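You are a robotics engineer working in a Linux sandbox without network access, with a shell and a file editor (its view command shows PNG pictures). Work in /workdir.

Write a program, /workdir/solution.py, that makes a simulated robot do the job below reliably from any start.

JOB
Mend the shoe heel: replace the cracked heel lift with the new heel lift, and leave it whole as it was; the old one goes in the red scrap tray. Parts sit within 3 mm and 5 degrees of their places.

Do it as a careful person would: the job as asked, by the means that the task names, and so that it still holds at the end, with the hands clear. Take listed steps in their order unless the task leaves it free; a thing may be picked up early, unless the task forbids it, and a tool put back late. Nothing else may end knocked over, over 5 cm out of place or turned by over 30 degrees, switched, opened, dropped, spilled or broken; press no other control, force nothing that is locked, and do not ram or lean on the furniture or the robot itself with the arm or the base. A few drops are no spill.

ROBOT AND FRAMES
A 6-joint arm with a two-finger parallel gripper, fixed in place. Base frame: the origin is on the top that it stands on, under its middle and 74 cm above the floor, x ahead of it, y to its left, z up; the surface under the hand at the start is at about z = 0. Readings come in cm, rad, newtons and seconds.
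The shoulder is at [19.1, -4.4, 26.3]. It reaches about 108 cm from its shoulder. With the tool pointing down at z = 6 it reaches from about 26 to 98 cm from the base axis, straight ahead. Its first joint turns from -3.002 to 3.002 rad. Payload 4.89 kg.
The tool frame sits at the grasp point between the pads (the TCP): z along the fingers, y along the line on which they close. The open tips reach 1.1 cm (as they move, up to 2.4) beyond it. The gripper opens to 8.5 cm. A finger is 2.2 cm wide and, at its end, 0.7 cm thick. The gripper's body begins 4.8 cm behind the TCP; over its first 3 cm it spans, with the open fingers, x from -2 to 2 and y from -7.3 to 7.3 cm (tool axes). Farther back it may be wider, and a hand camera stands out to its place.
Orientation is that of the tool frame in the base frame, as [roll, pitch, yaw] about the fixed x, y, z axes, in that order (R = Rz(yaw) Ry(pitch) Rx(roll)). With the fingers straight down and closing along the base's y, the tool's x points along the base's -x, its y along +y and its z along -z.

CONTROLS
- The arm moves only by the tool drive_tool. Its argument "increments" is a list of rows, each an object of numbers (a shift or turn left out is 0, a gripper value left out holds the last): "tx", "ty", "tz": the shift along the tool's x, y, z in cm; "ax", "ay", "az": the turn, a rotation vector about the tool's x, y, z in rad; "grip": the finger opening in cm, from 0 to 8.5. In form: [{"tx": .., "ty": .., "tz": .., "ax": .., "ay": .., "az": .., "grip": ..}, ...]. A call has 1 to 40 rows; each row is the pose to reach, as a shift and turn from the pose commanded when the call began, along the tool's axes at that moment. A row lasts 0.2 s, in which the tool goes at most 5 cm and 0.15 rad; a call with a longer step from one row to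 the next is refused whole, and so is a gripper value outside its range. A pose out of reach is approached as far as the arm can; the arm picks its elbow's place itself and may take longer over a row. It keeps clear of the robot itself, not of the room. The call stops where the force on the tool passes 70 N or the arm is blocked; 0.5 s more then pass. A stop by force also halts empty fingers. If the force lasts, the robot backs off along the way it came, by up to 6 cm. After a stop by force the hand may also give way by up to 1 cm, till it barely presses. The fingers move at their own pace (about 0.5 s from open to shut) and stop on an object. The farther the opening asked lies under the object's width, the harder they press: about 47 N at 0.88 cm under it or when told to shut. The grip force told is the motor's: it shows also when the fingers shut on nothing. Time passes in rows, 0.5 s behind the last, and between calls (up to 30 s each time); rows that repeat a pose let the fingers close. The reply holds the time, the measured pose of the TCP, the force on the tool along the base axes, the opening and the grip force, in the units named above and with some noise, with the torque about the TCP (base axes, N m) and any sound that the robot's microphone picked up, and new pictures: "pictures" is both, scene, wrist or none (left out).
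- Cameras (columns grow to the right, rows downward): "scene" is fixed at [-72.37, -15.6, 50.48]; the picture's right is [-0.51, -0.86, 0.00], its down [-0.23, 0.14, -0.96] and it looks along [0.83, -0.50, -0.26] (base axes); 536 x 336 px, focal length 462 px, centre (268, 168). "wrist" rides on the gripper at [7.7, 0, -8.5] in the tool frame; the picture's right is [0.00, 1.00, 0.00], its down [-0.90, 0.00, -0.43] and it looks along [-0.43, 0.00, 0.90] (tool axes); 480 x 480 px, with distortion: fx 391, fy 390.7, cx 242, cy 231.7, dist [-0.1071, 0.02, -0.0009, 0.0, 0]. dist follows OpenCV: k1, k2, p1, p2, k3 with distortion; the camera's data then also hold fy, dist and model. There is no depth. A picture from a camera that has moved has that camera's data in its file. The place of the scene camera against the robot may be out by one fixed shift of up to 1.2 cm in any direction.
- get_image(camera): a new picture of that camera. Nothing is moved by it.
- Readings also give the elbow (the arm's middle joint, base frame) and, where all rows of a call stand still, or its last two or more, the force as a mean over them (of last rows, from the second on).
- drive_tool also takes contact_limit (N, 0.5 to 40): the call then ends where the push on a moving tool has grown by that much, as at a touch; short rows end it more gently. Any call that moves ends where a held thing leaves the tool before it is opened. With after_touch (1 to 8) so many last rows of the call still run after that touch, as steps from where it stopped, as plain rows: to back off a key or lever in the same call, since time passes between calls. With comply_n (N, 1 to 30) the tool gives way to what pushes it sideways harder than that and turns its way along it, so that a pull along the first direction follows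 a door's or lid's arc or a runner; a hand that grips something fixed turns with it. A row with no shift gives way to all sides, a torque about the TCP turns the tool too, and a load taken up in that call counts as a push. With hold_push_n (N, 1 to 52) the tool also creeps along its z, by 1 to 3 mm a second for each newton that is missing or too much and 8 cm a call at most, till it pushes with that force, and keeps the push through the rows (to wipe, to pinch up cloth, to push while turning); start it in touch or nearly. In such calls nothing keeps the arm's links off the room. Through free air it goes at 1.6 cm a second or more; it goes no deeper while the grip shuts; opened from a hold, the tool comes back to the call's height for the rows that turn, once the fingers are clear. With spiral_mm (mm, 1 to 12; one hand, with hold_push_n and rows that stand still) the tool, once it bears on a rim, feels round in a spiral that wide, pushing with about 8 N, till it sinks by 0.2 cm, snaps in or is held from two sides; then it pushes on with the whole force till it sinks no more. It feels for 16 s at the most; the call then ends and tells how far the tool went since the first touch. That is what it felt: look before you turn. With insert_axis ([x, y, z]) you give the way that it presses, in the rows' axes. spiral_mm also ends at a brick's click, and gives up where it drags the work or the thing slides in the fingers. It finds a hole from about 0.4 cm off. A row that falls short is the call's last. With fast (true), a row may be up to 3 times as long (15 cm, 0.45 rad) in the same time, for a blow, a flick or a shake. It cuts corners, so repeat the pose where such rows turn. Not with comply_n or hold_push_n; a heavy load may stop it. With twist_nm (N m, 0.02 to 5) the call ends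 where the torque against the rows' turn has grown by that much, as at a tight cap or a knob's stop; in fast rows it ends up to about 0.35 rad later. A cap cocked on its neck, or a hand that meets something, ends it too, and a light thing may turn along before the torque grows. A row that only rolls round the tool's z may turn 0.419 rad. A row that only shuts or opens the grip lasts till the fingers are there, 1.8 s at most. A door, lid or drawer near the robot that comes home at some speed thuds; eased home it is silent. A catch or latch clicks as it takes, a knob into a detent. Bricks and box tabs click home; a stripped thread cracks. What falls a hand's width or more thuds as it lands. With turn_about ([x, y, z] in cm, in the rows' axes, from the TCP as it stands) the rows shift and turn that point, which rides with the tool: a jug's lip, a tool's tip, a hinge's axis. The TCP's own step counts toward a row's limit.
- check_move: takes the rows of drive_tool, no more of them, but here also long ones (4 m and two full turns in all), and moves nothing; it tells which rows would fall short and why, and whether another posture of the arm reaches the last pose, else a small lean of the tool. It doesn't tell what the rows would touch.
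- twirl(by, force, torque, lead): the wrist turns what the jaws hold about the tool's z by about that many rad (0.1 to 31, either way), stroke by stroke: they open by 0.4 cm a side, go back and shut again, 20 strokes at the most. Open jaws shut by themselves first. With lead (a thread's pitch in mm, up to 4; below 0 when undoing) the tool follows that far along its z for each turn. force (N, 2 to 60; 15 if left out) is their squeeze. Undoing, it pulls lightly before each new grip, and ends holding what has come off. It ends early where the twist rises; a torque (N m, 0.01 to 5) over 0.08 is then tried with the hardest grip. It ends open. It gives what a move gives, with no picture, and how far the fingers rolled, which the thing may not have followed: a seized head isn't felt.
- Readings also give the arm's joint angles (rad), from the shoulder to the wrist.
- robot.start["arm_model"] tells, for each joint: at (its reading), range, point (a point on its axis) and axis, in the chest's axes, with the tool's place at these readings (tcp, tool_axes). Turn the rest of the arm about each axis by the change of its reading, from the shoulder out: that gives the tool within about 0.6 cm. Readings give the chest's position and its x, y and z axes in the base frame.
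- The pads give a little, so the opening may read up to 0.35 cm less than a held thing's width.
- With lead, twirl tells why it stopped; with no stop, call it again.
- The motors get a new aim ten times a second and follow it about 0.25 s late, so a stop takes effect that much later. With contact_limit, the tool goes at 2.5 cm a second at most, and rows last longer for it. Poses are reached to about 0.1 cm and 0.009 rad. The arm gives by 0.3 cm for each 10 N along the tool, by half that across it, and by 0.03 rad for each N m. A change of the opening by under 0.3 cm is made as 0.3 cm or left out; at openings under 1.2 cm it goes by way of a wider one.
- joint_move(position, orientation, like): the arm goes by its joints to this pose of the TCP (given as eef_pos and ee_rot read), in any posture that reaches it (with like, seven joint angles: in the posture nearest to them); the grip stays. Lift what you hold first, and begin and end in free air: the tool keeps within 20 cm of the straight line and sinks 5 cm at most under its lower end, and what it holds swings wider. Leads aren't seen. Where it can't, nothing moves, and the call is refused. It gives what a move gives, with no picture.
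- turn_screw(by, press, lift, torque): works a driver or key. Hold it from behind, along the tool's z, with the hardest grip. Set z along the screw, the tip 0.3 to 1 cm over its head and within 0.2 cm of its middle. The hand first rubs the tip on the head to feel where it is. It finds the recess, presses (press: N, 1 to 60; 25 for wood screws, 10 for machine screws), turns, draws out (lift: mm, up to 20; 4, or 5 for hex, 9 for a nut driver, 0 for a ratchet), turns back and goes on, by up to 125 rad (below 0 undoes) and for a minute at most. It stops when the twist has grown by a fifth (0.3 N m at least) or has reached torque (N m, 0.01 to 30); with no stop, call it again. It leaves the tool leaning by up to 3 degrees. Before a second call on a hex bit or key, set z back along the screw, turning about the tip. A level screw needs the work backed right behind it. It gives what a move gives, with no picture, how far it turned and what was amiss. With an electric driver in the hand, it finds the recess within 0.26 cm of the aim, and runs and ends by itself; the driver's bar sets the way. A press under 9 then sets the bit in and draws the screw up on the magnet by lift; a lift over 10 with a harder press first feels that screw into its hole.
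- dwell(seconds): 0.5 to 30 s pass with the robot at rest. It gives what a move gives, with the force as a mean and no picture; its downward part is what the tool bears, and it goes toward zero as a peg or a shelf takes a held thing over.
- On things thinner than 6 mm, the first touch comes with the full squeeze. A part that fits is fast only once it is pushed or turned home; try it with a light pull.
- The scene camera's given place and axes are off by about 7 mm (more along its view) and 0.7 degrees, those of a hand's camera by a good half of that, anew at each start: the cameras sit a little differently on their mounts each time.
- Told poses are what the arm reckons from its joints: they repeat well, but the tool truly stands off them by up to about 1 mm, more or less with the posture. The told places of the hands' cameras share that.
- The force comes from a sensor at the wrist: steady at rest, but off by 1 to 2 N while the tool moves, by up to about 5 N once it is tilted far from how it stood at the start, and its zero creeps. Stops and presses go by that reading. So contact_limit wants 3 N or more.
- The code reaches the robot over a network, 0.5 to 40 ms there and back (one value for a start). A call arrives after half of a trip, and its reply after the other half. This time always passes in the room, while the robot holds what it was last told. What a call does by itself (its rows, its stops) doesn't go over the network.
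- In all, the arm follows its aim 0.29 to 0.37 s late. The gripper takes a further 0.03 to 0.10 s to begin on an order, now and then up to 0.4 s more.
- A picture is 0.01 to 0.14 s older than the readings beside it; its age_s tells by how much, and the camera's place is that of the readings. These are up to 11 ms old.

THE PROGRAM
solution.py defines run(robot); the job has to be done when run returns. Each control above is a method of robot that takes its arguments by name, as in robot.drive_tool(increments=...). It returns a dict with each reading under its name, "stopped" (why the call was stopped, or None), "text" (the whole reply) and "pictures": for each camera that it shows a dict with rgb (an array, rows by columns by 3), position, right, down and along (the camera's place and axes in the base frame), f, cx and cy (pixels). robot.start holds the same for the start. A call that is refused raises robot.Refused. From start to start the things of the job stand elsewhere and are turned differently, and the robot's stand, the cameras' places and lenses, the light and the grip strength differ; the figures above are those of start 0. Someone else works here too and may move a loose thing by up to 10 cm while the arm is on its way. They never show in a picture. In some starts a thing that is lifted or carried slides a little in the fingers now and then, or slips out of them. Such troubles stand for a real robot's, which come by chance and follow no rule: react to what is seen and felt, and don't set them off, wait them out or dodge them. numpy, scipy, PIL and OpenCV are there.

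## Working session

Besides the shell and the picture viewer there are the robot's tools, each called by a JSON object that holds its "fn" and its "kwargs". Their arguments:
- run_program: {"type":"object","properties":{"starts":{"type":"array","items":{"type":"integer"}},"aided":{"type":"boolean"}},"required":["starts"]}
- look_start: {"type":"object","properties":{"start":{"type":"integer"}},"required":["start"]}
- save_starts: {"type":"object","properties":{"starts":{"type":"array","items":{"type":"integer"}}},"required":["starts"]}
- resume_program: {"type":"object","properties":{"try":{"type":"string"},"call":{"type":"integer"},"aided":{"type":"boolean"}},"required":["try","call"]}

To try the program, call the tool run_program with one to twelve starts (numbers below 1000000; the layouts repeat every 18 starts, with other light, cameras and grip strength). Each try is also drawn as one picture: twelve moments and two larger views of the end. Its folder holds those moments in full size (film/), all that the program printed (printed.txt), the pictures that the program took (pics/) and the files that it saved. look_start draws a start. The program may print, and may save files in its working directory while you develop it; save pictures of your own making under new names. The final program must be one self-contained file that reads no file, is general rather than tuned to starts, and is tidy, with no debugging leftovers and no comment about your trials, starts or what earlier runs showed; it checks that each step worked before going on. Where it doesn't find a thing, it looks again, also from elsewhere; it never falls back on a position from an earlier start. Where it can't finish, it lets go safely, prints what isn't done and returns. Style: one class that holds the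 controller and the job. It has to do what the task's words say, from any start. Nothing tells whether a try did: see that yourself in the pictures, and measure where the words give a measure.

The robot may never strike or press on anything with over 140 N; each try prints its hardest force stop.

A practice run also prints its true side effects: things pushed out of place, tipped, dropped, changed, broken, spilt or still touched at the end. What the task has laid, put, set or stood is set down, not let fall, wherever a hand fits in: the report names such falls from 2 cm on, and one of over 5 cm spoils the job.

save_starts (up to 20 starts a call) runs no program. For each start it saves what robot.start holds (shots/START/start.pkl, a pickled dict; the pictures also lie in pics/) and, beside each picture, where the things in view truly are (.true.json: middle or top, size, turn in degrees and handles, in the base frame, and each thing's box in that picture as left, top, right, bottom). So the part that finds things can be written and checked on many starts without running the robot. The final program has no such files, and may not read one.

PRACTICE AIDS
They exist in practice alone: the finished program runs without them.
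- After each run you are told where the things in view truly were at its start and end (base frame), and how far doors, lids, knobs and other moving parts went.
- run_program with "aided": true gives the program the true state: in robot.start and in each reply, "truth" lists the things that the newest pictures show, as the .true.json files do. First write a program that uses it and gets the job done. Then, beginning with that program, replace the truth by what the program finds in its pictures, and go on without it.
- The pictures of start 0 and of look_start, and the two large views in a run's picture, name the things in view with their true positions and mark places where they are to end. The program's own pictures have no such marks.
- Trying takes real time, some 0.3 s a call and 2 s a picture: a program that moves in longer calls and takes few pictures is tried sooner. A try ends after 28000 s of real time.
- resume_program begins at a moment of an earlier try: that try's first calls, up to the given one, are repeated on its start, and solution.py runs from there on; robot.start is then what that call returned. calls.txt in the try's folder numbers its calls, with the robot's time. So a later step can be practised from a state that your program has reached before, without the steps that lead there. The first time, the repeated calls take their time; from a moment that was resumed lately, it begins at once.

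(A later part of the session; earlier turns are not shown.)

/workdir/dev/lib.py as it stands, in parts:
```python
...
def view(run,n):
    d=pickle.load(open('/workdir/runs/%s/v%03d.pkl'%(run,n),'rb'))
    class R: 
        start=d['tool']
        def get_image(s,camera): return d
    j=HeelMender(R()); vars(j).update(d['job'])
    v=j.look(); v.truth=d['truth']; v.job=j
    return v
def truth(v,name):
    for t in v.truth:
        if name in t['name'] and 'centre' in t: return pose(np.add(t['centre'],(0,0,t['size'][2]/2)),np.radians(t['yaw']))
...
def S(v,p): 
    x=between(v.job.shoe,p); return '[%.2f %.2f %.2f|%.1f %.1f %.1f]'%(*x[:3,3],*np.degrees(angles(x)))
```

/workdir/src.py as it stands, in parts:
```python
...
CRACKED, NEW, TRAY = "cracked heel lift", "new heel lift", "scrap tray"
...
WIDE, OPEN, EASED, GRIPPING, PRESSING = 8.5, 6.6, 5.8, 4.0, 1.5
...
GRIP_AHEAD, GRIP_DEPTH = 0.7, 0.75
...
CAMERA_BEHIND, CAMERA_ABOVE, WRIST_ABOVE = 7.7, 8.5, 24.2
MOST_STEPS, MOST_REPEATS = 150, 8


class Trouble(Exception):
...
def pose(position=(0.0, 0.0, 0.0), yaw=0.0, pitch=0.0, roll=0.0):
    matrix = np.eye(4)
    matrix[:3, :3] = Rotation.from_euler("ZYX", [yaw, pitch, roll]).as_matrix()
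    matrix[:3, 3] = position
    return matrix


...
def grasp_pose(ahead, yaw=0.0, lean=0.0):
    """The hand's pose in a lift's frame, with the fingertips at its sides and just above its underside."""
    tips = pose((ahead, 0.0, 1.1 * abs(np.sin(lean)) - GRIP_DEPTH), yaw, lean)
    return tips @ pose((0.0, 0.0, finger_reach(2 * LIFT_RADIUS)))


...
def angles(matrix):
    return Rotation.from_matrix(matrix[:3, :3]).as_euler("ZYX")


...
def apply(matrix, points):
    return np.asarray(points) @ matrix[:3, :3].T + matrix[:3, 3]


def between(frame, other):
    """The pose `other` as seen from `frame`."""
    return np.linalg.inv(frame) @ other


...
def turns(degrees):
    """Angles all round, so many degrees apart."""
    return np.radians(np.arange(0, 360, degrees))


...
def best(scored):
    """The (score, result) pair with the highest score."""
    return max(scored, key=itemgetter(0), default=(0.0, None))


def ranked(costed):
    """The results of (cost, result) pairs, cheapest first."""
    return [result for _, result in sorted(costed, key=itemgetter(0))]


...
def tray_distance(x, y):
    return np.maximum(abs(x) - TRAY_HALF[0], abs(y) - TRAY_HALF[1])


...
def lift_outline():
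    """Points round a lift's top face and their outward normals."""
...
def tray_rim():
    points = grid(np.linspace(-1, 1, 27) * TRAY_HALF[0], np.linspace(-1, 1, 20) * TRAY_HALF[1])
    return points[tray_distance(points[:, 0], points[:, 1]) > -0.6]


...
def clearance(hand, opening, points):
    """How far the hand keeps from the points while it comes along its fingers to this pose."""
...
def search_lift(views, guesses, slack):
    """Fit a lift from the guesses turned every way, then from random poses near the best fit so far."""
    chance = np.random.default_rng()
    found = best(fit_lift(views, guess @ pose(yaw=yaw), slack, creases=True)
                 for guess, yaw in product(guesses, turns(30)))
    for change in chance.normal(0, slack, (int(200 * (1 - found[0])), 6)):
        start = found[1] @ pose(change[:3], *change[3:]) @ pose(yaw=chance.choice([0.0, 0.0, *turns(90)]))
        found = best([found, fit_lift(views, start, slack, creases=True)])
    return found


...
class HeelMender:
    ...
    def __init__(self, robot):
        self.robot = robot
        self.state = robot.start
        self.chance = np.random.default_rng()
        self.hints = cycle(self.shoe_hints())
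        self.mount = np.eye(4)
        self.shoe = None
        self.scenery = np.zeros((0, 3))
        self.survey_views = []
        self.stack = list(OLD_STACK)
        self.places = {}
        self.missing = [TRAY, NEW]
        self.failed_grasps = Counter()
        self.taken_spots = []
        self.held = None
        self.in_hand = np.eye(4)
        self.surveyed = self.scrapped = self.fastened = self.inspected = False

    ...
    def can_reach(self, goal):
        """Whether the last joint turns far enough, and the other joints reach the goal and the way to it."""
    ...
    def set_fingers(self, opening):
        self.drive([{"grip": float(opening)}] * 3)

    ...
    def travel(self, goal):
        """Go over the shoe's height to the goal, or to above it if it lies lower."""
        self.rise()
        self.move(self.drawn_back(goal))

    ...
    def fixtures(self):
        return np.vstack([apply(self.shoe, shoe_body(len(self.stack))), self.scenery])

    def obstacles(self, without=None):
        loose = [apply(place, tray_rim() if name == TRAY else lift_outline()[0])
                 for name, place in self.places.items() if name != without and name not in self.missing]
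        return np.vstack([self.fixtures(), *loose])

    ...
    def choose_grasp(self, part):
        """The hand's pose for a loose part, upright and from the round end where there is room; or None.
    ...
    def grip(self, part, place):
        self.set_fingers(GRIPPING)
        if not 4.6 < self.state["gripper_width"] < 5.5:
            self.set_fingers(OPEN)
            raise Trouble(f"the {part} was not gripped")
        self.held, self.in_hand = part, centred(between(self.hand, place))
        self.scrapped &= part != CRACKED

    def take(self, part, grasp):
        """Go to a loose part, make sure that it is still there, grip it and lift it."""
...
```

```bash
cd /workdir; sed -n 830,1250p src.py
```

```text
        """The fits of a part on the heel and on the sole."""
        for ahead in (2.0, 13.0):
            middle = apply(self.layer(2), (ahead, 0.0, 0.0))
            seat = self.layer(len(self.stack))
            yield self.examine(part, self.look_round(middle), middle, 7.0, np.arange(12.0, 17.1), [seat])

    def seek_on_table(self, part):
        """The fits of a part wherever something of its colour lies on the table."""
        for target in self.search_points(part):
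            views = self.look_at(target)
            score, guess = best(self.spot(part, view) for view in views)
            if score > 0.25:
                middle = guess[:3, 3]
                views = self.look_round(middle, views if np.linalg.norm(middle - target) < 4 else [])
                views = [self.below(view, middle[2] + 1.0) for view in views]
                yield self.examine(part, views, middle, 2.5, np.arange(0.5, 3.6, 0.5))

    def sight(self, part):
        """Look for a part till it is seen clearly, first where it is likeliest; returns the best fit."""
        shoe, table = self.seek_on_shoe(part), self.seek_on_table(part)
        at_heel = part in self.places and np.linalg.norm(between(self.layer(3), self.places[part])[:3, 3]) < 8
        found = (0.0, None)
        for fits in (islice(shoe, 1 if at_heel else 0), islice(table, 2), shoe, table):
            for fit in fits:
                found = best([found, fit])
                if found[0] > 0.55:
                    return found
        return found

    def find_part(self, part):
        share, place = self.sight(part)
        if share < 0.3:
            raise Trouble(f"the {part} was not found")
        if share <= 0.55:
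            self.failed_grasps[part] = 2
        elif part in self.places and np.linalg.norm((place - self.places[part])[:3, 3]) > 1.5:
            self.failed_grasps[part] = 0
        if place[2, 3] < self.table + LIFT_THICKNESS + 0.22:
            place = pose((*place[:2, 3], self.table), angles(place)[0]) @ FLAT
        self.places[part] = place
        error = between(self.layer(len(self.stack)), place)
        if np.linalg.norm(error[:3, 3]) < 0.35 and abs(angles(error)).max() < 0.1:
            self.stack.append(part)
            del self.places[part]

    def locate(self, name):
        """Look for a missing thing."""
        self.rise()
        if not self.held:
            self.set_fingers(WIDE)
        if name == TRAY:
            self.find_tray()
        else:
            self.find_part(name)
        self.missing.remove(name)

    # ----- handling lifts -----

    def choose_grasp(self, part):
        """The hand's pose for a loose part, upright and from the round end where there is room; or None.

        After one failure only the other two sides of the part are tried, and after two there is no grasp.
        """
        obstacles, choices = self.obstacles(without=part), []
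        quarters = {0: (0, 1, 2, 3), 1: (1, 3)}.get(self.failed_grasps[part], ())
        for quarter, lean in product(quarters, (0.0, -0.25, 0.25, -0.5, 0.5)):
            grasp = self.places[part] @ grasp_pose(0.0 if quarter % 2 else GRIP_AHEAD, quarter * np.pi / 2, lean)
            room = clearance(grasp, OPEN, obstacles)
            if room > 0 and grasp[2, 2] > 0.8:
                choices.append(((0.0, 0.25, 0.2, 0.25)[quarter] + 0.5 * abs(lean) - min(room, 1.0), grasp))
        return next(filter(self.can_reach, ranked(choices)), None)

    def drag(self, part):
        """Slide a part toward free room, with the fingers pressed on its top."""
        top, obstacles = self.places[part][:3, 3], self.obstacles(without=part)
        near = cKDTree(obstacles[:, :2])
        ways = 4.0 * np.column_stack([np.cos(turns(20)), np.sin(turns(20)), 0 * turns(20)])
        _, way = best((near.query(top[:2] + np.outer((0.4, 1.0), way[:2]))[0].sum() + self.chance.random(), way)
                      for way in ways)
        choices = []
        for heading, lean, offset in product(turns(30), (0.0, 0.3, 0.6), (0.0, 0.3)):
            tips = pose(top + offset * way + (0.0, 0.0, 1.1 * np.sin(lean)), heading, lean)
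            touch = tips @ pose((0.0, 0.0, finger_reach(PRESSING)))
            room = min(clearance(goal, PRESSING, obstacles) for goal in (touch, pose(way) @ touch))
            if room > 0:
                choices.append((0.5 * lean + offset + 0.2 * self.chance.random() - min(room, 1.5), touch))
        touch = next(filter(self.can_reach, ranked(choices)), None)
        if touch is not None:
            self.travel(touch)
            self.set_fingers(PRESSING)
            if self.advance(touch @ pose((0.0, 0.0, 3.0)), 0.5, contact_limit=6.0) or self.feel(raised(touch, -1.0)):
                self.drive([{}] * 3 + self.rows_to(pose(way) @ self.hand, 0.3), hold_push_n=6)

    def grip(self, part, place):
        self.set_fingers(GRIPPING)
        if not 4.6 < self.state["gripper_width"] < 5.5:
            self.set_fingers(OPEN)
            raise Trouble(f"the {part} was not gripped")
        self.held, self.in_hand = part, centred(between(self.hand, place))
        self.scrapped &= part != CRACKED

    def take(self, part, grasp):
        """Go to a loose part, make sure that it is still there, grip it and lift it."""
        self.missing.append(part)
        hold = between(self.places[part], grasp)
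        self.travel(grasp)
        self.set_fingers(OPEN)
        self.descend(grasp @ pose((0.0, 0.0, 4.5)))
        view = self.below(self.look(), self.places[part][2, 3])
        share, place = fit_lift([view], self.places[part], (0.4, 0.4, 1e-3, 0.15, 1e-4, 1e-4))
        if share < 0.4 or colour_name(view, place) != part:
            raise Trouble(f"the {part} is not where it was")
        self.descend(place @ hold)
        self.grip(part, place)
        self.missing.remove(part)
        del self.places[part], self.failed_grasps[part]
        self.rise()

    def pick_up(self, part):
        """Pick up a loose part; where that cannot be done, slide it elsewhere."""
        grasp = self.choose_grasp(part)
        if grasp is None:
            del self.failed_grasps[part]
            trouble = self.lose(part, "could not be gripped where it lay")
            self.drag(part)
            raise trouble
        self.failed_grasps[part] += 1
        self.take(part, grasp)

    def set_down(self, place, opening):
        """Lower the held part till it is borne, about at this place, and let go."""
        goal = place @ np.linalg.inv(self.in_hand)
        self.descend(raised(goal, 1.8))
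        if not self.feel(raised(goal, -1.2)):
            raise Trouble(f"nothing bore the {self.held}")
        part = self.release()
        self.places[part] = place
        if self.hand[2, 3] > goal[2, 3] + 0.3:
            self.missing.append(part)
        self.set_fingers(opening)
        self.rise()

    def parking_spots(self, stance, next_grasp):
        """Poses for the held part on free table, those near the heel and the robot first."""
        obstacles = self.obstacles()
        near = cKDTree(np.vstack([obstacles, *self.taken_spots])[:, :2])
        views = [self.below(view, self.table) for view in self.survey_views]
        spots = apply(self.shoe, grid(np.arange(-18.0, 24.1, 2.0), np.arange(-28.0, 28.1, 2.0)))
        for spot in ranked((np.linalg.norm(spot - self.shoe[:3, 3]) + 0.4 * np.linalg.norm(spot[:2]), spot)
                           for spot in spots[near.query(spots[:, :2])[0] > 7.5]):
            if any(is_bare(view, spot + lift_face(1.5)) for view in views):
                for yaw in sorted(wrap(turns(45)), key=abs):
                    place = pose(spot, angles(self.shoe)[0] + yaw) @ stance
                    hands = [place @ np.linalg.inv(self.in_hand), place @ next_grasp]
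                    if all(clearance(hand, OPEN, obstacles) > 1.2 and self.can_reach(hand) for hand in hands):
                        yield place

    def park(self, stance=FLAT, next_grasp=GRASP):
        """Set the held part down on a bare spot of the table, with room for the next grasp."""
        place = next(self.parking_spots(stance, next_grasp), None)
        if place is None:
            self.taken_spots = []
            raise Trouble("no free spot was found on the table")
        spot = np.array([*place[:2, 3], self.table])
        self.taken_spots.append(spot)
        self.travel(place @ np.linalg.inv(self.in_hand))
        if not is_bare(self.below(self.look(), self.table), spot + lift_face(1.0)):
            raise Trouble("a spot on the table was not free")
        self.set_down(place, OPEN)
        self.taken_spots.pop()

    def turn_over(self):
        """Turn the held part over in two quarter turns, by way of its straight edge."""
        part = self.held
        self.park(FLAT, SLANTED_GRASP)
        self.take(part, self.places[part] @ SLANTED_GRASP)
        self.park(ON_EDGE, OTHER_FACE @ SLANTED_GRASP)
        self.places[part] = self.places[part] @ OTHER_FACE
        self.take(part, self.places[part] @ SLANTED_GRASP)
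        self.park()

    def scrap(self):
        """Set the cracked lift down in the tray."""
        self.find_tray()
        obstacles, choices = self.obstacles(), []
        for x, y, yaw in product((-2, -1, 0, 1, 2), (-0.8, 0, 0.8), turns(30)):
            place = pose((x, y, TRAY_FLOOR - TRAY_RIM), yaw) @ FLAT
            goal = self.places[TRAY] @ place @ np.linalg.inv(self.in_hand)
            inside = -tray_distance(*apply(place, lift_outline()[0]).T[:2]).max() - 0.5
            room = min(clearance(goal, EASED, obstacles), inside)
            if room > 0:
                choices.append((0.05 * abs(self.last_joint_at(goal)[1]) + 0.3 * np.hypot(x, y) - min(room, 1.2), goal))
        goal = next(filter(self.can_reach, ranked(choices)), None)
        if goal is None:
            raise Trouble("the hand has no room at the tray")
        self.travel(goal)
        self.set_down(goal @ self.in_hand, EASED)
        self.scrapped = True
        self.missing = [TRAY, CRACKED]

    # ----- working on the heel -----

    def check_top(self):
        """Make sure from above the heel that its top layer is the one it should be."""
        part, place = self.stack[-1], self.layer(len(self.stack) - 1)
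        if colour_name(self.look(), place) != part:
            self.places[self.stack.pop()] = place
            raise self.lose(part, "is not on top of the heel")

    def grip_top(self):
        place = self.layer(len(self.stack) - 1)
        self.travel(place @ GRASP)
        self.set_fingers(OPEN)
        self.check_top()
        self.descend(place @ GRASP)
        self.grip(self.stack[-1], place)
        self.stack.pop()

    def leave_on_heel(self):
        self.stack.append(self.held)
        self.held = None
        self.set_fingers(OPEN)
        self.rise()
        self.check_top()

    def take_off(self):
        """Pull the top layer off the pins and set it aside."""
        self.grip_top()
        self.fastened = False
        self.move(raised(self.hand, 2.0), 0.2 if self.held == TIP else 0.5)
        self.rise()
        if self.held == CRACKED:
            self.scrap()
        else:
            self.park()

    def holds_well(self):
        """Whether the held part lies in the fingers so that it can go on the pins."""
        error = GRASP @ self.in_hand
        return abs(error[0, 3]) < 0.8 and abs(error[2, 3]) < 0.3 and abs(angles(error)).max() < 0.1

    def measure_hold(self):
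        """See how the held part lies in the fingers; returns the view."""
        view = self.look()
        share, seen = fit_lift([view], self.hand @ self.in_hand, (0.5, 0.2, 0.05, 1e-4, 0.1, 1e-4))
        if share > 0.4:
            self.in_hand = centred(between(self.hand, seen))
        if share <= 0.4 or not self.holds_well():
            raise Trouble(f"the {self.held} has shifted in the fingers")
        return view

    def thread(self):
        """Thread the held part on the pins."""
        goal = self.layer(len(self.stack)) @ np.linalg.inv(self.in_hand)
        self.travel(goal)
        self.descend(raised(goal, PIN_HEIGHT + 0.8 - SEAT_HEIGHT - len(self.stack) * LIFT_THICKNESS))
        self.feel(raised(goal, -0.5))
        if self.hand[2, 3] - goal[2, 3] > 0.32:
            self.drive([{}] * 3, hold_push_n=8, spiral_mm=4)
        if self.hand[2, 3] - goal[2, 3] > 0.32:
            raise Trouble(f"the {self.held} did not go on the pins")
        self.leave_on_heel()

    def put_on(self, part):
        """Put a loose part on the heel; one that is held askew or upside down is first laid right."""
        self.pick_up(part)
        if not self.holds_well():
            self.park()
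            return
        self.travel(self.beside_heel() @ GRASP)
        view = self.measure_hold()
        if part == TIP and not shows_tread(view, self.hand @ self.in_hand):
            self.turn_over()
        else:
            self.thread()

    def press_home(self):
        """Press the tip on till it snaps home; if no snap is heard, try it with a light pull."""
        if self.touch_heel() < self.table + HEEL_HEIGHT + 0.4:
            for _ in range(8):
                if self.fastened or self.state["wrist_force"][2] > 50:
                    break
                self.drive([{"tz": 0.1 * row} for row in range(1, 5)])
        self.rise()
        if not self.fastened:
            self.grip_top()
            self.fastened = self.advance(raised(self.hand, 0.8), 0.05, contact_limit=4.0)
            if not self.fastened:
                raise Trouble(f"the {TIP} did not snap home")
            self.leave_on_heel()

    def inspect(self):
        """Make sure that the heel stands as high as it did, and have the tray looked at once more."""
        error = self.touch_heel() - self.table - HEEL_HEIGHT
        self.rise()
        self.set_fingers(WIDE)
        if abs(error) > 0.25:
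            self.fastened = False
            raise Trouble("the heel is not as high as it was")
        self.check_top()
        self.inspected = True
        self.missing = [TRAY, CRACKED]

    # ----- the job -----

    def strays(self):
        """The loose parts that lie neither flat on the table nor rightly in the tray, the highest first."""
        return ranked((-place[2, 3], name) for name, place in self.places.items()
                      if not (name == TRAY or self.on_table(place) or name == CRACKED and self.in_tray(place)))

    def work(self):
        """Do the next thing that is to be done; tells whether there was one."""
        if not self.surveyed:
            self.survey()
        elif self.held:
            self.park()
        elif self.missing:
            self.locate(self.missing[0])
        elif self.strays():
            self.pick_up(self.strays()[0])
        elif tuple(self.stack) != NEW_STACK[:len(self.stack)]:
            self.take_off()
        elif not (self.scrapped and self.in_tray(self.places[CRACKED])):
            self.pick_up(CRACKED)
            self.scrap()
        elif len(self.stack) < len(NEW_STACK):
            self.put_on(NEW_STACK[len(self.stack)])
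        elif not self.fastened:
            self.press_home()
        elif not self.inspected:
            self.inspect()
        else:
            return False
        return True

    def give_up(self):
        """Lay down what is held, take the hand away and say what is left to do."""
        try:
            if self.held:
                self.travel(self.beside_heel() @ GRASP)
                self.advance(raised(self.hand, -TRAVEL_HEIGHT), 0.5, contact_limit=4.5)
                self.release()
                self.set_fingers(OPEN)
            self.rise()
        except Trouble as trouble:
            print(f"Setback: {trouble}.")
        for task, done in ((f"putting the {CRACKED} in the {TRAY}", self.scrapped and CRACKED not in self.missing),
                           (f"building the heel on the {NEW}", tuple(self.stack) == NEW_STACK),
                           (f"pressing the {TIP} home and checking the heel", self.fastened and self.inspected)):
            if not done:
                print(f"Not done: {task}.")

    def run(self):
        setbacks = Counter()
        for _ in range(MOST_STEPS):
            try:
                if not self.work():
                    print("The heel is mended and the cracked lift lies in the scrap tray.")
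                    return
            except Trouble as trouble:
                print(f"Setback: {trouble}.")
                setbacks[str(trouble)] += 1
                if setbacks[str(trouble)] == MOST_REPEATS:
                    break
        self.give_up()


def run(robot):
    HeelMender(robot).run()
```

```bash
cd /workdir; ls runs/021_start49; cat dev/spy.py; cat dev/build.sh; grep -v "^ *check" runs/021_start49/log.txt | tail -90 | cut -c1-220
```

```text
calls.txt
film
film.png
log.txt
pics
printed.txt
solution.py
start.pkl
v004.pkl
v007.pkl
v010.pkl
v013.pkl
v016.pkl
v019.pkl
v022.pkl
v025.pkl
v033.pkl
v037.pkl
v040.pkl
v043.pkl
v046.pkl
v059.pkl
v062.pkl
v065.pkl
v068.pkl
v076.pkl
v083.pkl
v096.pkl
v123.pkl
v164.pkl
v208.pkl
v211.pkl
v223.pkl
v226.pkl
v229.pkl
v232.pkl
v235.pkl
v240.pkl
v252.pkl
v255.pkl
v258.pkl
v261.pkl
v274.pkl
v277.pkl
v280.pkl
v283.pkl
v303.pkl
v324.pkl
v327.pkl
v330.pkl
v333.pkl
v336.pkl
v343.pkl
v351.pkl
v354.pkl
v357.pkl
v368.pkl
v371.pkl
v374.pkl
v377.pkl
v388.pkl
v391.pkl
v394.pkl
v405.pkl
v408.pkl
v411.pkl
v414.pkl
v425.pkl
v428.pkl
v431.pkl
v442.pkl
v445.pkl
v448.pkl
v451.pkl
v462.pkl
v465.pkl
v468.pkl
v471.pkl
v482.pkl
v485.pkl
v488.pkl
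v491.pkl


# ---------------- development wrapper ----------------
import warnings; warnings.filterwarnings('ignore', 'Gimbal')
import pickle as _pk, time as _time, traceback as _tb
_log = open('log.txt', 'w')
_DROP = DROPRATE
_rng = np.random.default_rng()
_S = SimpleNamespace(n=0, t=0.0, depth=0, truth={}, job=None)
def _fmt(x):
    if isinstance(x, np.ndarray) and x.shape == (4, 4):
        j = _S.job
        if j is not None and j.shoe is not None and np.linalg.norm(x[:3, 3]) > 15:
            x = between(j.shoe, x); tag = 'S'
        else: tag = 'B'
        return tag + '[%.2f %.2f %.2f|%.1f %.1f %.1f]' % (*x[:3, 3], *np.degrees(angles(x)))
    if isinstance(x, np.ndarray): return str(x.round(2)) if x.size < 7 else 'arr%s' % (x.shape,)
    if isinstance(x, (float, np.floating)): return '%.2f' % x
    if isinstance(x, SimpleNamespace): return 'view%s' % getattr(x, 'n', '')
    if isinstance(x, (list, tuple)): return '(' + ', '.join(_fmt(y) for y in x[:8]) + ')'
    if callable(x): return x.__name__
    return str(x)
def _say(*a):
    _log.write('%3d %5.0f ' % (_S.n, _S.t) + ' ' * _S.depth + ' '.join(a) + '\n'); _log.flush()
class _Spy:
    def __init__(s, r):
        s.r = r; s.start = r.start; s.Refused = r.Refused
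        _pk.dump(dict(r.start), open('start.pkl', 'wb'))
    def __getattr__(s, name):
        f = getattr(s.r, name)
        def g(**k):
            j = _S.job
            if _DROP > 0 and name == 'drive_tool' and j.held and 'hold_push_n' not in k:
                rows = k['increments']
                length = np.linalg.norm([rows[-1].get(a, 0) for a in ('tx', 'ty', 'tz')])
                lateral = np.hypot(rows[-1].get('tx', 0), rows[-1].get('ty', 0)) > 3
                near = np.linalg.norm(between(j.shoe, j.hand)[:2, 3]) < 9
                if length > 1.5 and j.hand[2, 3] > j.table + 8 and _rng.random() < _DROP * (1.0 if lateral and near else 0.25):
                    i = _rng.integers(len(rows) - 2)
                    f(increments=rows[:i] + [dict(r, grip=5.7) for r in rows[i:i + 2]]); f(increments=[{'grip': 5.7}] * 3)
                    k = dict(increments=[{'grip': 4.0}] * 2); _S.n += 2
                    _say('INJECTED DROP', j.held, _fmt(j.hand), 'row', str(i), 'of', str(len(rows)))
            out = f(**k); _S.n += 1; _S.t = out.get('time_s', _S.t)
            for t in out.get('truth') or []:
                if 'centre' in t and ('heel lift' in t['name'] or 'tip' in t['name'] or 'tray' in t['name']):
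                    v = (t['centre'], t['yaw'], t.get('tilt'))
                    if name == 'get_image' and _S.job.held and _S.job.held in t['name']:
                        _say('   TRUE IN HAND', _fmt(between(_S.job.hand, pose(np.add(t['centre'], (0, 0, 0.5)), np.radians(t['yaw'])))), 'tilt', str(t.get('tilt')))
                    elif name == 'get_image' and _S.truth.get(t['name']) != v:
                        _S.truth[t['name']] = v
                        _say('   TRUTH', t['name'], _fmt(pose(np.add(t['centre'], (0, 0, t['size'][2] / 2)), np.radians(t['yaw']))), 'tilt', str(v[2]))
            if name == 'get_image':
                j = _S.job
                _pk.dump(dict(pictures=out['pictures'], truth=out.get('truth'), tool={a: b for a, b in j.state.items() if a != 'pictures'},
                              job={a: getattr(j, a) for a in ('mount', 'shoe', 'held', 'in_hand', 'places', 'stack', 'scenery')}), open('v%03d.pkl' % _S.n, 'wb'))
            elif name != 'check_move':
                extra = [x[:70] for x in out['text'].split('\n') if x.startswith(('heard', 'stopped', 'out of'))]
                if extra or abs(np.array(out['wrist_force'])).max() > 6:
                    _say('   *', name, _fmt(pose(out['eef_pos'], *out['ee_rot'][::-1]) @ HAND_TO_TOOL), 'F', str(out['wrist_force']), 'w', str(out['gripper_width']), str(out['grasp_force']), str(extra))
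            return out
        return g
def _wrap(f, name, method):
    def g(*a, **k):
        shown = a[1:] if method else a
        head = name + _fmt(shown if name != 'examine' else shown[:3])
        if name in _OPEN: _say(head); _S.depth += 1
        t = _time.process_time()
        try: out = f(*a, **k)
        except Exception as e:
            if name in _OPEN: _S.depth -= 1
            _say(name, 'RAISED', repr(e)); raise
        if name in _OPEN: _S.depth -= 1
        if name == 'spot' and a[2].n < 34: return out
        if name == 'look': out.n = _S.n; return out
        dt = _time.process_time() - t
        if name not in _OPEN or out is not None: _say(name if name in _OPEN else head, '->', _fmt(out), '(%.1fs)' % dt if dt > 1 else '')
        if name == 'survey': _say('mount', _fmt(a[0].mount), 'scenery', str(len(a[0].scenery)))
        if name in ('grip', 'measure_hold'): _say('in_hand', _fmt(a[0].in_hand), 'hand', _fmt(a[0].hand))
        if name == 'locate': _say('place', _fmt(a[0].places.get(a[1])), str(a[0].stack))
        if name in ('find_shoe', 'measure_heel', 'survey'): _say('shoe', str(a[0].shoe[:3, 3].round(2)), '%.1f' % np.degrees(angles(a[0].shoe)[0]))
        return out
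    return g
_QUIET = {'strays', 'robot_side', 'seek_on_shoe', 'seek_on_table', 'look_round', 'leave_on_heel', 'find_part', 'find_tray', 'row_to', 'hand', 'table', 'last_joint_at', 'rows_to', 'can_reach', 'drive', 'move', 'set_fingers', 'rise', 'travel', 'station', 'shoe_hints', 'clearance', 'obstacles', 'feel', 'run', 'layer', 'is_bare', 'search_points', 'levels', 'room_for', 'heard', 'drawn_back', 'descend', 'fixtures', 'lose', 'release', 'in_tray', 'below', 'parking_spots', 'work', 'holds_well', 'map_scenery', 'advance', 'on_table', 'beside_heel', 'is_settled', 'match_levels', 'grip_top', 'check_top'}
_LEAF = {'look', 'match_shoe', 'look_from_above', 'calibrate', 'touch_heel', 'look_at', 'spot', 'choose_grasp', 'grip', 'measure_hold'}
_OPEN = set()
for _n, _f in list(vars(HeelMender).items()):
    if _n.startswith('_') or _n in _QUIET: continue
    if _n not in _LEAF: _OPEN.add(_n)
    if isinstance(_f, staticmethod): setattr(HeelMender, _n, staticmethod(_wrap(_f.__func__, _n, False)))
    elif callable(_f): setattr(HeelMender, _n, _wrap(_f, _n, True))
_fit = fit_lift
def fit_lift(views, guess, *a, **k):
    out = _fit(views, guess, *a, **k)
    if len(views) == 1: _say('fit', _fmt(views), _fmt(guess), '->', _fmt(out))
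    return out
_fr = fit_resting
def fit_resting(views, guess):
    out = _fr(views, guess); _say('rest', _fmt(views), '->', _fmt(out)); return out
_cn = colour_name
def colour_name(view, place):
    out = _cn(view, place)
    px = project(view, apply(place, lift_face(-0.5))); c = sample(view.colour, px)[sample(view.clear, px) > 0.99]
    _say('colour', _fmt(np.median(c, axis=0)) if len(c) else '', str(out)); return out
def run(robot):
    _S.job = HeelMender(_Spy(robot))
    _S.job.run()
_travel = HeelMender.travel
def travel(self, goal):
    if len(self.scenery):
        a, b = self.drawn_back(self.hand), self.drawn_back(goal)
        turn = angles(b) - angles(a); turn[0] = self.last_joint_at(goal)[1]
        c = min(clearance(pose(a[:3, 3] + k * (b - a)[:3, 3], *(angles(a) + k * turn)), WIDE, self.scenery) for k in np.linspace(0, 1, 15))
        if c < 4: _say('PATH CLEARANCE %.1f' % c, _fmt(a), _fmt(b))
    _travel(self, goal)
HeelMender.travel = travel
_st = shows_tread
def shows_tread(view, place):
    global _DROP
    out = _st(view, place); _say('tread', str(out))
    return out and _DROP >= 0
_to = HeelMender.turn_over
def turn_over(self):
    global _DROP
    _to(self); _DROP = max(_DROP, 0)
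HeelMender.turn_over = turn_over
cd /workdir; cat src.py dev/spy.py | sed "s/DROPRATE/${1:-0}/" > solution.py; python3 -m py_compile solution.py
419   469      * drive_tool S[1.02 -12.79 4.10|-119.8 17.1 0.2] F [2.4, 0.0, 0.3] w 1.52 0.0 ['stopped in row 24: the force on the tool changed by as much as was ask']
420   474      * drive_tool S[-2.71 -12.72 4.06|-119.6 17.4 0.7] F [5.9, 0.4, 9.1] w 1.56 0.9 []
420   474 pick_up RAISED Trouble('the cracked heel lift could not be gripped where it lay')
420   474 locate(cracked heel lift)
422   479  sight(cracked heel lift)
425   481      TRUTH cracked heel lift S[-2.08 -12.08 1.47|-121.9 0.0 -0.0] tilt 0
425   481   look_at([77.26 13.9   0.92]) -> (view425) 
425   481   spot(cracked heel lift, view425) -> (0.67, S[-2.40 -12.16 1.00|-119.9 0.0 -0.0]) 
428   486   look_at([73.38 13.72  0.92], (view425)) -> (view428) 
431   489   look_at([73.38 13.72  0.92], (view425, view428)) -> (view431) 
431   489   examine(cracked heel lift, (view425, view428, view431), [73.38 13.72  0.92])
431   489    rest (view425, view428, view431) -> (0.74, S[-2.43 -12.16 1.45|-120.4 6.8 3.9])
431   489    colour [ 0.07  0.08 -0.37] cracked heel lift
431   489    colour [ 0.07  0.08 -0.44] cracked heel lift
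431   489    colour [ 0.07  0.08 -0.27] cracked heel lift
431   489   examine -> (0.74, S[-2.43 -12.16 1.45|-120.4 6.8 3.9]) (3.3s)
431   489  sight -> (0.74, S[-2.43 -12.16 1.45|-120.4 6.8 3.9]) (3.6s)
431   489 place S[-2.43 -12.16 1.45|-120.4 6.8 3.9] []
431   489 pick_up(cracked heel lift)
431   489  choose_grasp(cracked heel lift) -> None 
431   489  drag(cracked heel lift)
436   508      * drive_tool S[-2.43 -12.14 3.88|60.5 -0.2 -0.2] F [0.8, 0.0, 1.9] w 1.48 0.1 ['stopped in row 24: the force on the tool changed by as much as was ask']
437   513 pick_up RAISED Trouble('the cracked heel lift could not be gripped where it lay')
437   513 locate(cracked heel lift)
439   518  sight(cracked heel lift)
442   519      TRUTH cracked heel lift S[1.82 -11.97 1.47|-121.9 0.0 -0.0] tilt 0
442   519   look_at([73.34 13.72  0.92]) -> (view442) 
442   519   spot(cracked heel lift, view442) -> (0.84, S[1.78 -12.10 1.00|-119.9 0.0 -0.0]) 
445   521   look_at([77.56 13.77  0.92], ()) -> (view445) 
448   525   look_at([77.56 13.77  0.92], (view445)) -> (view448) 
451   529   look_at([77.56 13.77  0.92], (view445, view448)) -> (view451) 
451   529   examine(cracked heel lift, (view445, view448, view451), [77.56 13.77  0.92])
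451   529    rest (view445, view448, view451) -> (0.83, S[1.68 -12.04 1.47|-121.1 0.0 -0.0])
451   529    colour [ 0.07  0.07 -0.57] cracked heel lift
451   529    colour [ 0.07  0.08 -0.32] cracked heel lift
451   529    colour [ 0.07  0.08 -0.6 ] cracked heel lift
451   529   examine -> (0.83, S[1.68 -12.04 1.47|-121.1 0.0 -0.0]) (2.4s)
451   529  sight -> (0.83, S[1.68 -12.04 1.47|-121.1 0.0 -0.0]) (2.8s)
451   529 place S[1.68 -12.04 1.47|-121.1 0.0 -0.0] []
451   529 pick_up(cracked heel lift)
451   529  choose_grasp(cracked heel lift) -> None 
451   529  drag(cracked heel lift)
456   554      * drive_tool S[1.70 -12.01 3.89|150.2 -0.0 0.0] F [1.0, 0.0, 1.7] w 1.48 0.1 ['stopped in row 24: the force on the tool changed by as much as was ask']
457   558      * drive_tool S[-2.10 -12.10 3.86|149.7 0.2 -0.1] F [2.6, 0.4, 6.2] w 1.44 0.0 []
457   558 pick_up RAISED Trouble('the cracked heel lift could not be gripped where it lay')
457   558 locate(cracked heel lift)
459   563  sight(cracked heel lift)
462   565      TRUTH cracked heel lift S[-2.08 -12.08 1.47|-121.9 0.0 -0.0] tilt 0
462   565   look_at([77.46 13.83  0.92]) -> (view462) 
462   565   spot(cracked heel lift, view462) -> (0.86, S[-2.34 -12.01 1.00|-119.9 0.0 -0.0]) 
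465   566   look_at([73.43 13.87  0.93], ()) -> (view465) 
468   570   look_at([73.43 13.87  0.93], (view465)) -> (view468) 
471   574   look_at([73.43 13.87  0.93], (view465, view468)) -> (view471) 
471   574   examine(cracked heel lift, (view465, view468, view471), [73.43 13.87  0.93])
471   574    rest (view465, view468, view471) -> (0.90, S[-2.26 -12.12 1.48|-121.6 -0.0 0.0])
471   574    colour [ 0.07  0.08 -0.55] cracked heel lift
471   574    colour [ 0.07  0.08 -0.29] cracked heel lift
471   574    colour [ 0.07  0.08 -0.36] cracked heel lift
471   574   examine -> (0.90, S[-2.26 -12.12 1.48|-121.6 -0.0 0.0]) (2.3s)
471   574  sight -> (0.90, S[-2.26 -12.12 1.48|-121.6 -0.0 0.0]) (2.7s)
471   574 place S[-2.26 -12.12 1.48|-121.6 -0.0 0.0] []
471   574 pick_up(cracked heel lift)
471   574  choose_grasp(cracked heel lift) -> None 
471   574  drag(cracked heel lift)
476   593      * drive_tool S[-2.23 -12.08 3.87|29.9 -0.2 0.1] F [0.5, 0.1, 1.3] w 1.52 0.0 ['stopped in row 25: the force on the tool changed by as much as was ask']
477   597      * drive_tool S[1.74 -12.16 3.86|29.8 0.0 -0.0] F [-2.1, 0.1, 7.0] w 1.52 0.0 []
477   597 pick_up RAISED Trouble('the cracked heel lift could not be gripped where it lay')
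477   597 locate(cracked heel lift)
479   602  sight(cracked heel lift)
482   604      TRUTH cracked heel lift S[1.92 -12.17 1.47|-121.9 0.0 -0.0] tilt 0
482   604   look_at([73.52 13.76  0.92]) -> (view482) 
482   604   spot(cracked heel lift, view482) -> (0.84, S[1.99 -12.18 1.00|-119.9 0.0 -0.0]) 
485   606   look_at([77.76 13.69  0.93], ()) -> (view485) 
488   610   look_at([77.76 13.69  0.93], (view485)) -> (view488) 
491   616   look_at([77.76 13.69  0.93], (view485, view488)) -> (view491) 
491   616   examine(cracked heel lift, (view485, view488, view491), [77.76 13.69  0.93])
491   616    rest (view485, view488, view491) -> (0.86, S[1.74 -12.11 1.51|-121.7 -0.0 -0.0])
491   616    colour [ 0.07  0.07 -0.59] cracked heel lift
491   616    colour [ 0.07  0.08 -0.27] cracked heel lift
491   616    colour [ 0.07  0.08 -0.33] cracked heel lift
491   616   examine -> (0.86, S[1.74 -12.11 1.51|-121.7 -0.0 -0.0]) (2.0s)
491   616  sight -> (0.86, S[1.74 -12.11 1.51|-121.7 -0.0 -0.0]) (2.3s)
491   616 place S[1.74 -12.11 1.51|-121.7 -0.0 -0.0] []
491   616 pick_up(cracked heel lift)
491   616  choose_grasp(cracked heel lift) -> None 
491   616  drag(cracked heel lift)
496   634      * drive_tool S[1.81 -12.12 3.88|-29.9 0.1 -0.0] F [1.0, -0.1, 1.2] w 1.52 0.0 ['stopped in row 24: the force on the tool changed by as much as was ask']
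497   638      * drive_tool S[-2.03 -12.16 3.88|-29.9 -0.3 0.2] F [3.4, 0.0, 6.1] w 1.48 0.0 []
497   638 pick_up RAISED Trouble('the cracked heel lift could not be gripped where it lay')
497   638 give_up()
```

```bash
cd /workdir; cat dev/lib.py; cat runs/021_start49/printed.txt | tail -30; ls runs/021_start49/film runs/021_start49/pics | head -40
```

```text
import sys, pickle, numpy as np, cv2
sys.path.insert(0,'/workdir')
import src
from src import *
def view(run,n):
    d=pickle.load(open('/workdir/runs/%s/v%03d.pkl'%(run,n),'rb'))
    class R: 
        start=d['tool']
        def get_image(s,camera): return d
    j=HeelMender(R()); vars(j).update(d['job'])
    v=j.look(); v.truth=d['truth']; v.job=j
    return v
def truth(v,name):
    for t in v.truth:
        if name in t['name'] and 'centre' in t: return pose(np.add(t['centre'],(0,0,t['size'][2]/2)),np.radians(t['yaw']))
def draw(v,places,scale=3,half=90,gain=1.5):
    c=project(v,places[0][None,:3,3])[0]
    M=np.float32([[scale,0,(half-c[0])*scale],[0,scale,(half-c[1])*scale]])
    im=cv2.warpAffine(np.clip(v.rgb*gain*(0.6+0.4*v.clear[...,None]),0,255).astype(np.uint8),M,(2*half*scale,)*2,flags=cv2.INTER_CUBIC)[...,::-1].copy()
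    for p,col in zip(places,[(0,255,0),(255,0,255),(255,255,0)]):
        for dz in (0,1):
            for q in project(v,apply(p,lift_outline()[0]-(0,0,dz))):
                cv2.circle(im,tuple(np.round(M@[*q,1]).astype(int)),1,col,-1)
    return im
def S(v,p): 
    x=between(v.job.shoe,p); return '[%.2f %.2f %.2f|%.1f %.1f %.1f]'%(*x[:3,3],*np.degrees(angles(x)))
Setback: the rubber heel tip left the fingers.
Setback: the dark heel lift left the fingers.
Setback: the dark heel lift left the fingers.
Setback: the pale heel lift left the fingers.
Setback: a spot on the table was not free.
Setback: the pale heel lift left the fingers.
Setback: the cracked heel lift left the fingers.
Setback: the cracked heel lift could not be gripped where it lay.
Setback: the cracked heel lift could not be gripped where it lay.
Setback: the cracked heel lift could not be gripped where it lay.
Setback: the cracked heel lift could not be gripped where it lay.
Setback: the cracked heel lift could not be gripped where it lay.
Setback: the cracked heel lift could not be gripped where it lay.
Setback: the cracked heel lift could not be gripped where it lay.
Setback: the cracked heel lift could not be gripped where it lay.
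Not done: putting the cracked heel lift in the scrap tray.
Not done: building the heel on the new heel lift.
Not done: pressing the rubber heel tip home and checking the heel.
runs/021_start49/film:
00_0s.png
01_26s.png
02_54s.png
03_84s.png
04_126s.png
05_159s.png
06_212s.png
07_264s.png
08_331s.png
09_411s.png
10_516s.png
11_642s.png

runs/021_start49/pics:
000_scene.json
000_scene.png
000_wrist.json
000_wrist.png
004_wrist.json
004_wrist.png
008_wrist.json
008_wrist.png
012_wrist.json
012_wrist.png
015_wrist.json
015_wrist.png
019_wrist.json
019_wrist.png
022_wrist.json
022_wrist.png
026_wrist.json
026_wrist.png
029_wrist.json
029_wrist.png
040_wrist.json
040_wrist.png
044_wrist.json
044_wrist.png
048_wrist.json
```

View /workdir/runs/021_start49/film.png

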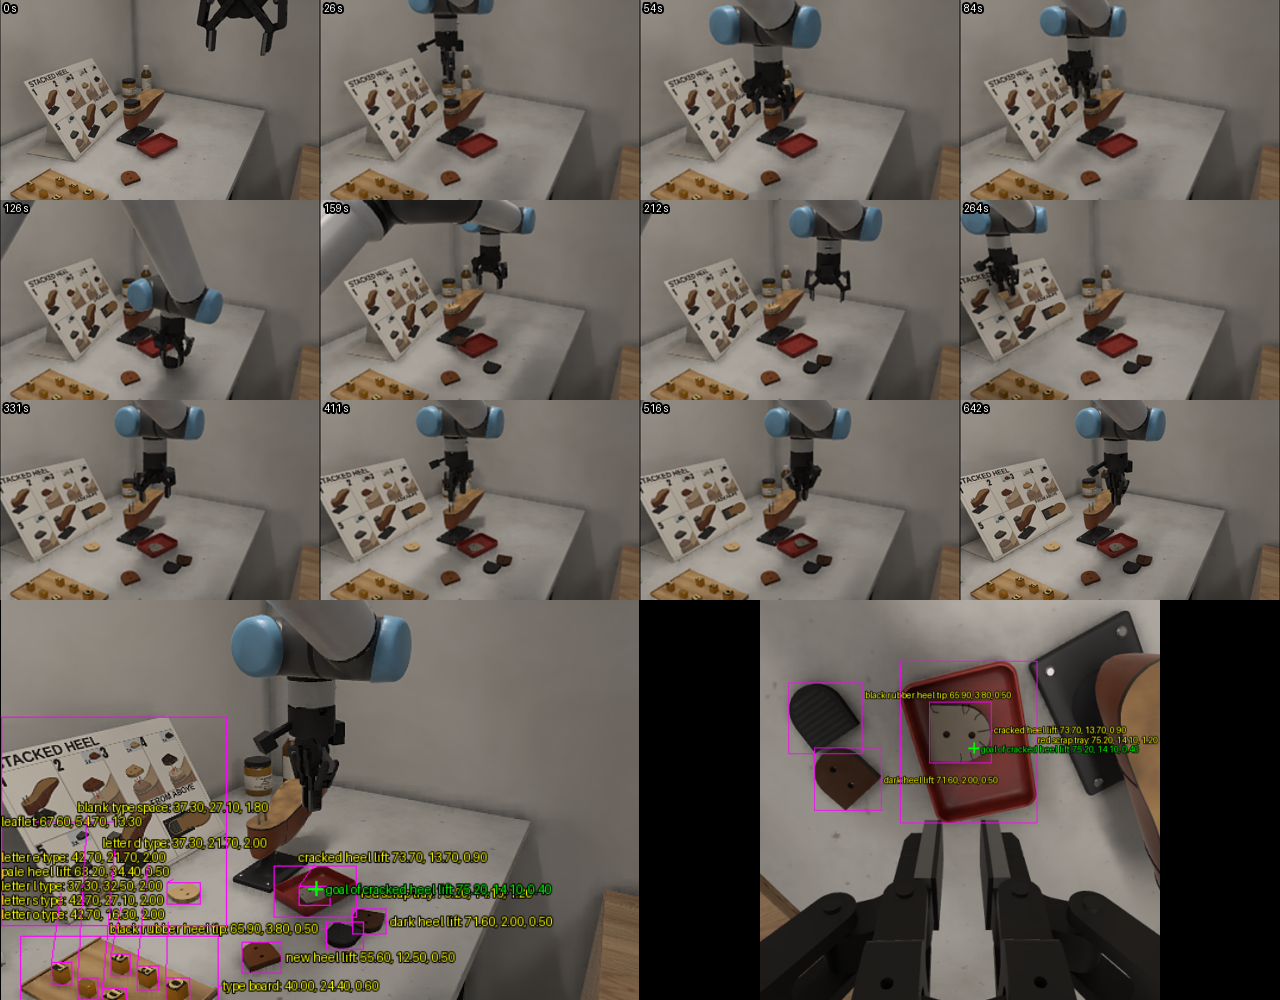

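```bash
cd /workdir; cat > /tmp/a.py <<'E'
import sys; sys.path.insert(0,'dev')
from lib import *
v=view('021_start49',491); j=v.job
print('shoe',j.shoe[:3,3],np.degrees(angles(j.shoe)))
for n,p in j.places.items(): print(n,S(v,p))
print(S(v,truth(v,'tray')), [t for t in v.truth if 'tray' in t['name']])
for v in (view('021_start49',471),view('021_start49',491)):
  j=v.job; place=truth(v,'cracked'); j.places[CRACKED]=place; j.missing=[]
  obs=j.obstacles(without=CRACKED); rim=apply(j.places[TRAY],tray_rim()); fx=j.fixtures()
  print(S(v,place), between(j.places[TRAY],place)[:3,3].round(2), np.degrees(angles(between(j.places[TRAY],place))).round(1))
  for q in range(4):
    for lean in (0,-.25,.25,-.5,.5):
        g=place@grasp_pose(0.0 if q%2 else GRIP_AHEAD,q*np.pi/2,lean)
        print(q,lean,'rim %.2f %.2f fixtures %.2f'%(clearance(g,OPEN,rim),clearance(g,EASED,rim),clearance(g,OPEN,fx)))
E
python3 /tmp/a.py; ls runs/021_start49/pics | tail -3
```

```text
shoe [ 7.57984735e+01  2.58754415e+01 -7.50000000e-02] [-1.09235975e-01 -2.52034278e-05 -3.18676786e-05]
scrap tray [-0.82 -11.83 2.40|162.1 -0.0 -0.0]
new heel lift [-20.35 -13.39 1.00|-120.4 0.0 -0.0]
rubber heel tip [-10.00 -22.00 1.00|0.0 0.0 0.0]
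dark heel lift [-4.30 -23.89 1.00|11.5 0.0 0.0]
pale heel lift [-12.82 8.50 1.00|70.7 -0.0 0.0]
cracked heel lift [-2.26 -12.12 1.48|-121.6 -0.0 0.0]
[-0.58 -11.78 2.47|-16.9 0.0 0.0] [{'name': 'red scrap tray', 'centre': [75.2, 14.1, 1.2], 'size': [13.0, 9.5, 2.4], 'yaw': -17.0, 'tilt': 0, 'foot_top_z': [0.0, 2.4]}]
[-2.08 -12.08 1.47|-121.9 0.0 -0.0] [ 1.12  0.62 -0.92] [76.  0.  0.]
0 0 rim -0.09 0.19 fixtures 0.35
0 -0.25 rim 0.04 0.31 fixtures -1.58
0 0.25 rim -0.21 0.10 fixtures 2.51
0 -0.5 rim 0.23 0.47 fixtures -1.87
0 0.5 rim -0.27 0.05 fixtures 5.64
1 0 rim -0.49 -0.52 fixtures 1.97
1 -0.25 rim -0.37 -0.43 fixtures 1.47
1 0.25 rim -0.49 -0.45 fixtures 2.85
1 -0.5 rim -0.37 -0.31 fixtures 1.47
1 0.5 rim -0.61 -0.39 fixtures 3.69
2 0 rim -0.09 0.19 fixtures 4.07
2 -0.25 rim -0.21 0.10 fixtures 5.41
2 0.25 rim 0.04 0.31 fixtures 1.37
2 -0.5 rim -0.27 0.05 fixtures 5.64
2 0.5 rim 0.23 0.47 fixtures -0.93
3 0 rim -0.49 -0.52 fixtures 1.97
3 -0.25 rim -0.49 -0.45 fixtures 2.85
3 0.25 rim -0.37 -0.43 fixtures 1.47
3 -0.5 rim -0.61 -0.39 fixtures 3.69
3 0.5 rim -0.37 -0.31 fixtures 1.47
[1.92 -12.17 1.47|-121.9 0.0 -0.0] [-2.72 -0.52 -0.92] [76.  0.  0.]
0 0 rim -0.61 -0.52 fixtures 0.43
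0 -0.25 rim -0.72 -0.42 fixtures -1.59
0 0.25 rim -0.50 -0.38 fixtures 2.59
0 -0.5 rim -0.73 -0.46 fixtures -1.86
0 0.5 rim -0.49 -0.43 fixtures 5.60
1 0 rim -0.41 -0.52 fixtures 2.07
1 -0.25 rim -0.41 -0.37 fixtures 0.55
1 0.25 rim -0.29 -0.35 fixtures 2.94
1 -0.5 rim -0.53 -0.39 fixtures -0.35
1 0.5 rim -0.29 -0.25 fixtures 3.78
2 0 rim -0.61 -0.52 fixtures 4.02
2 -0.25 rim -0.50 -0.38 fixtures 5.39
2 0.25 rim -0.72 -0.42 fixtures 1.46
2 -0.5 rim -0.49 -0.43 fixtures 5.60
2 0.5 rim -0.73 -0.46 fixtures -1.34
3 0 rim -0.41 -0.52 fixtures 2.07
3 -0.25 rim -0.29 -0.35 fixtures 2.94
3 0.25 rim -0.41 -0.37 fixtures 0.55
3 -0.5 rim -0.29 -0.25 fixtures 3.78
3 0.5 rim -0.53 -0.39 fixtures -0.35
531_wrist.png
535_wrist.json
535_wrist.png
```

```bash
cd /workdir; cp src.py dev/src_v4.py; python3 - <<'E'
s=open('src.py').read()
def rep(a,b,n=1):
    global s
    assert s.count(a)==n,(a,s.count(a))
    s=s.replace(a,b)
rep('''        """The hand's pose for a loose part, upright and from the round end where there is room; or None.

        After one failure only the other two sides of the part are tried, and after two there is no grasp.
        """
        obstacles, choices = self.obstacles(without=part), []
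        quarters = {0: (0, 1, 2, 3), 1: (1, 3)}.get(self.failed_grasps[part], ())
        for quarter, lean in product(quarters, (0.0, -0.25, 0.25, -0.5, 0.5)):
            grasp = self.places[part] @ grasp_pose(0.0 if quarter % 2 else GRIP_AHEAD, quarter * np.pi / 2, lean)
            room = clearance(grasp, OPEN, obstacles)
            if room > 0 and grasp[2, 2] > 0.8:
                choices.append(((0.0, 0.25, 0.2, 0.25)[quarter] + 0.5 * abs(lean) - min(room, 1.0), grasp))
        return next(filter(self.can_reach, ranked(choices)), None)

    def drag(self, part):
        """Slide a part toward free room, with the fingers pressed on its top."""
        top, obstacles = self.places[part][:3, 3], self.obstacles(without=part)
        near = cKDTree(obstacles[:, :2])
        ways = 4.0 * np.column_stack([np.cos(turns(20)), np.sin(turns(20)), 0 * turns(20)])
        _, way = best((near.query(top[:2] + np.outer((0.4, 1.0), way[:2]))[0].sum() + self.chance.random(), way)
                      for way in ways)
        choices = []
''','''        """The hand's pose and opening for a loose part, upright and from the round end where there is room.

        After one failure only the other two sides of the part are tried, and after two there is no grasp.
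        """
        obstacles, choices = self.obstacles(without=part), []
        quarters = {0: (0, 1, 2, 3), 1: (1, 3)}.get(self.failed_grasps[part], ())
        for quarter, lean, opening in product(quarters, (0.0, -0.25, 0.25, -0.5, 0.5), (OPEN, EASED)):
            grasp = self.places[part] @ grasp_pose(0.0 if quarter % 2 else GRIP_AHEAD, quarter * np.pi / 2, lean)
            room = clearance(grasp, opening, obstacles)
            if room > 0 and grasp[2, 2] > 0.8:
                cost = (0.0, 0.25, 0.2, 0.25)[quarter] + 0.5 * abs(lean) - 0.7 * opening - min(room, 1.0)
                choices.append((cost, (grasp, opening)))
        return next((choice for choice in ranked(choices) if self.can_reach(choice[0])), None)

    def way_out(self, place, obstacles):
        """A shift that takes a lift away from the obstacles, to where the fingers have room."""
        near, choices = cKDTree(obstacles[:, :2]), []
        for length, heading in product((1.0, 2.0, 3.0, 4.0), turns(20)):
            way = length * np.array([np.cos(heading), np.sin(heading), 0.0])
            away = near.query(place[:2, 3] + np.outer((0.4, 1.0), way[:2]))[0].sum()
            room = max(clearance(pose(way) @ place @ grasp_pose(0.0, yaw), EASED, obstacles) for yaw in turns(90))
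            choices.append((away + 3 * min(room, 1.0) + CHANCE.random(), way))
        return best(choices)[1]

    def drag(self, part):
        """Slide a part toward free room, with the fingers pressed on its top."""
        top, obstacles = self.places[part][:3, 3], self.obstacles(without=part)
        way, choices = self.way_out(self.places[part], obstacles), []
''')
rep("0.2 * self.chance.random()","0.2 * CHANCE.random()")
rep("        self.chance = np.random.default_rng()\n","")
rep("    chance = np.random.default_rng()\n","")
rep("in chance.normal","in CHANCE.normal")
rep("yaw=chance.choice","yaw=CHANCE.choice")
rep("MOST_STEPS, MOST_REPEATS = 150, 8\n","MOST_STEPS, MOST_REPEATS = 150, 8\nCHANCE = np.random.default_rng()\n")
rep('''    def grip(self, part, place):
        self.set_fingers(GRIPPING)
        if not 4.6 < self.state["gripper_width"] < 5.5:
            self.set_fingers(OPEN)
''','''    def grip(self, part, place):
        opening = self.state["gripper_width"]
        self.set_fingers(GRIPPING)
        if not 4.6 < self.state["gripper_width"] < 5.5:
            self.set_fingers(opening)
''')
rep("def take(self, part, grasp):","def take(self, part, grasp, opening=OPEN):")
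rep('''        self.travel(grasp)
        self.set_fingers(OPEN)
''','''        self.travel(grasp)
        self.set_fingers(opening)
''')
rep('''        grasp = self.choose_grasp(part)
        if grasp is None:
''','''        choice = self.choose_grasp(part)
        if choice is None:
''')
rep('''        self.failed_grasps[part] += 1
        self.take(part, grasp)
''','''        self.failed_grasps[part] += 1
        self.take(part, *choice)
''')
open('src.py','w').write(s)
E
cat > /tmp/a.py <<'E'
import sys,time; sys.path.insert(0,'dev')
from lib import *
v=view('021_start49',491); j=v.job; j.missing=[]; j.can_reach=lambda g: True
rng=np.random.default_rng(0); tray=j.places[TRAY]
n0=0; hist=Counter(); t=time.time()
for i in range(120):
    while True:
        p=pose((rng.uniform(-4,4),rng.uniform(-2,2),-1.0),rng.uniform(0,6.3))
        if tray_distance(*apply(p,lift_outline()[0]).T[:2]).max()<-0.6: break
    j.places[CRACKED]=tray@p
    for k in range(6):
        c=j.choose_grasp(CRACKED)
        if c is not None: break
        j.places[CRACKED]=pose(j.way_out(j.places[CRACKED],j.obstacles(without=CRACKED)))@j.places[CRACKED]
    hist[k,c and c[1]]+=1
    if k>2: print(p[:3,3].round(1),np.degrees(angles(p)[0]).round(), between(tray,j.places[CRACKED])[:3,3].round(1))
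print(sorted(hist.items(),key=str),time.time()-t)
E
python3 /tmp/a.py
```

```text
[((0, 5.8), 12), ((0, 6.6), 58), ((1, 6.6), 50)] 10.238706827163696
```

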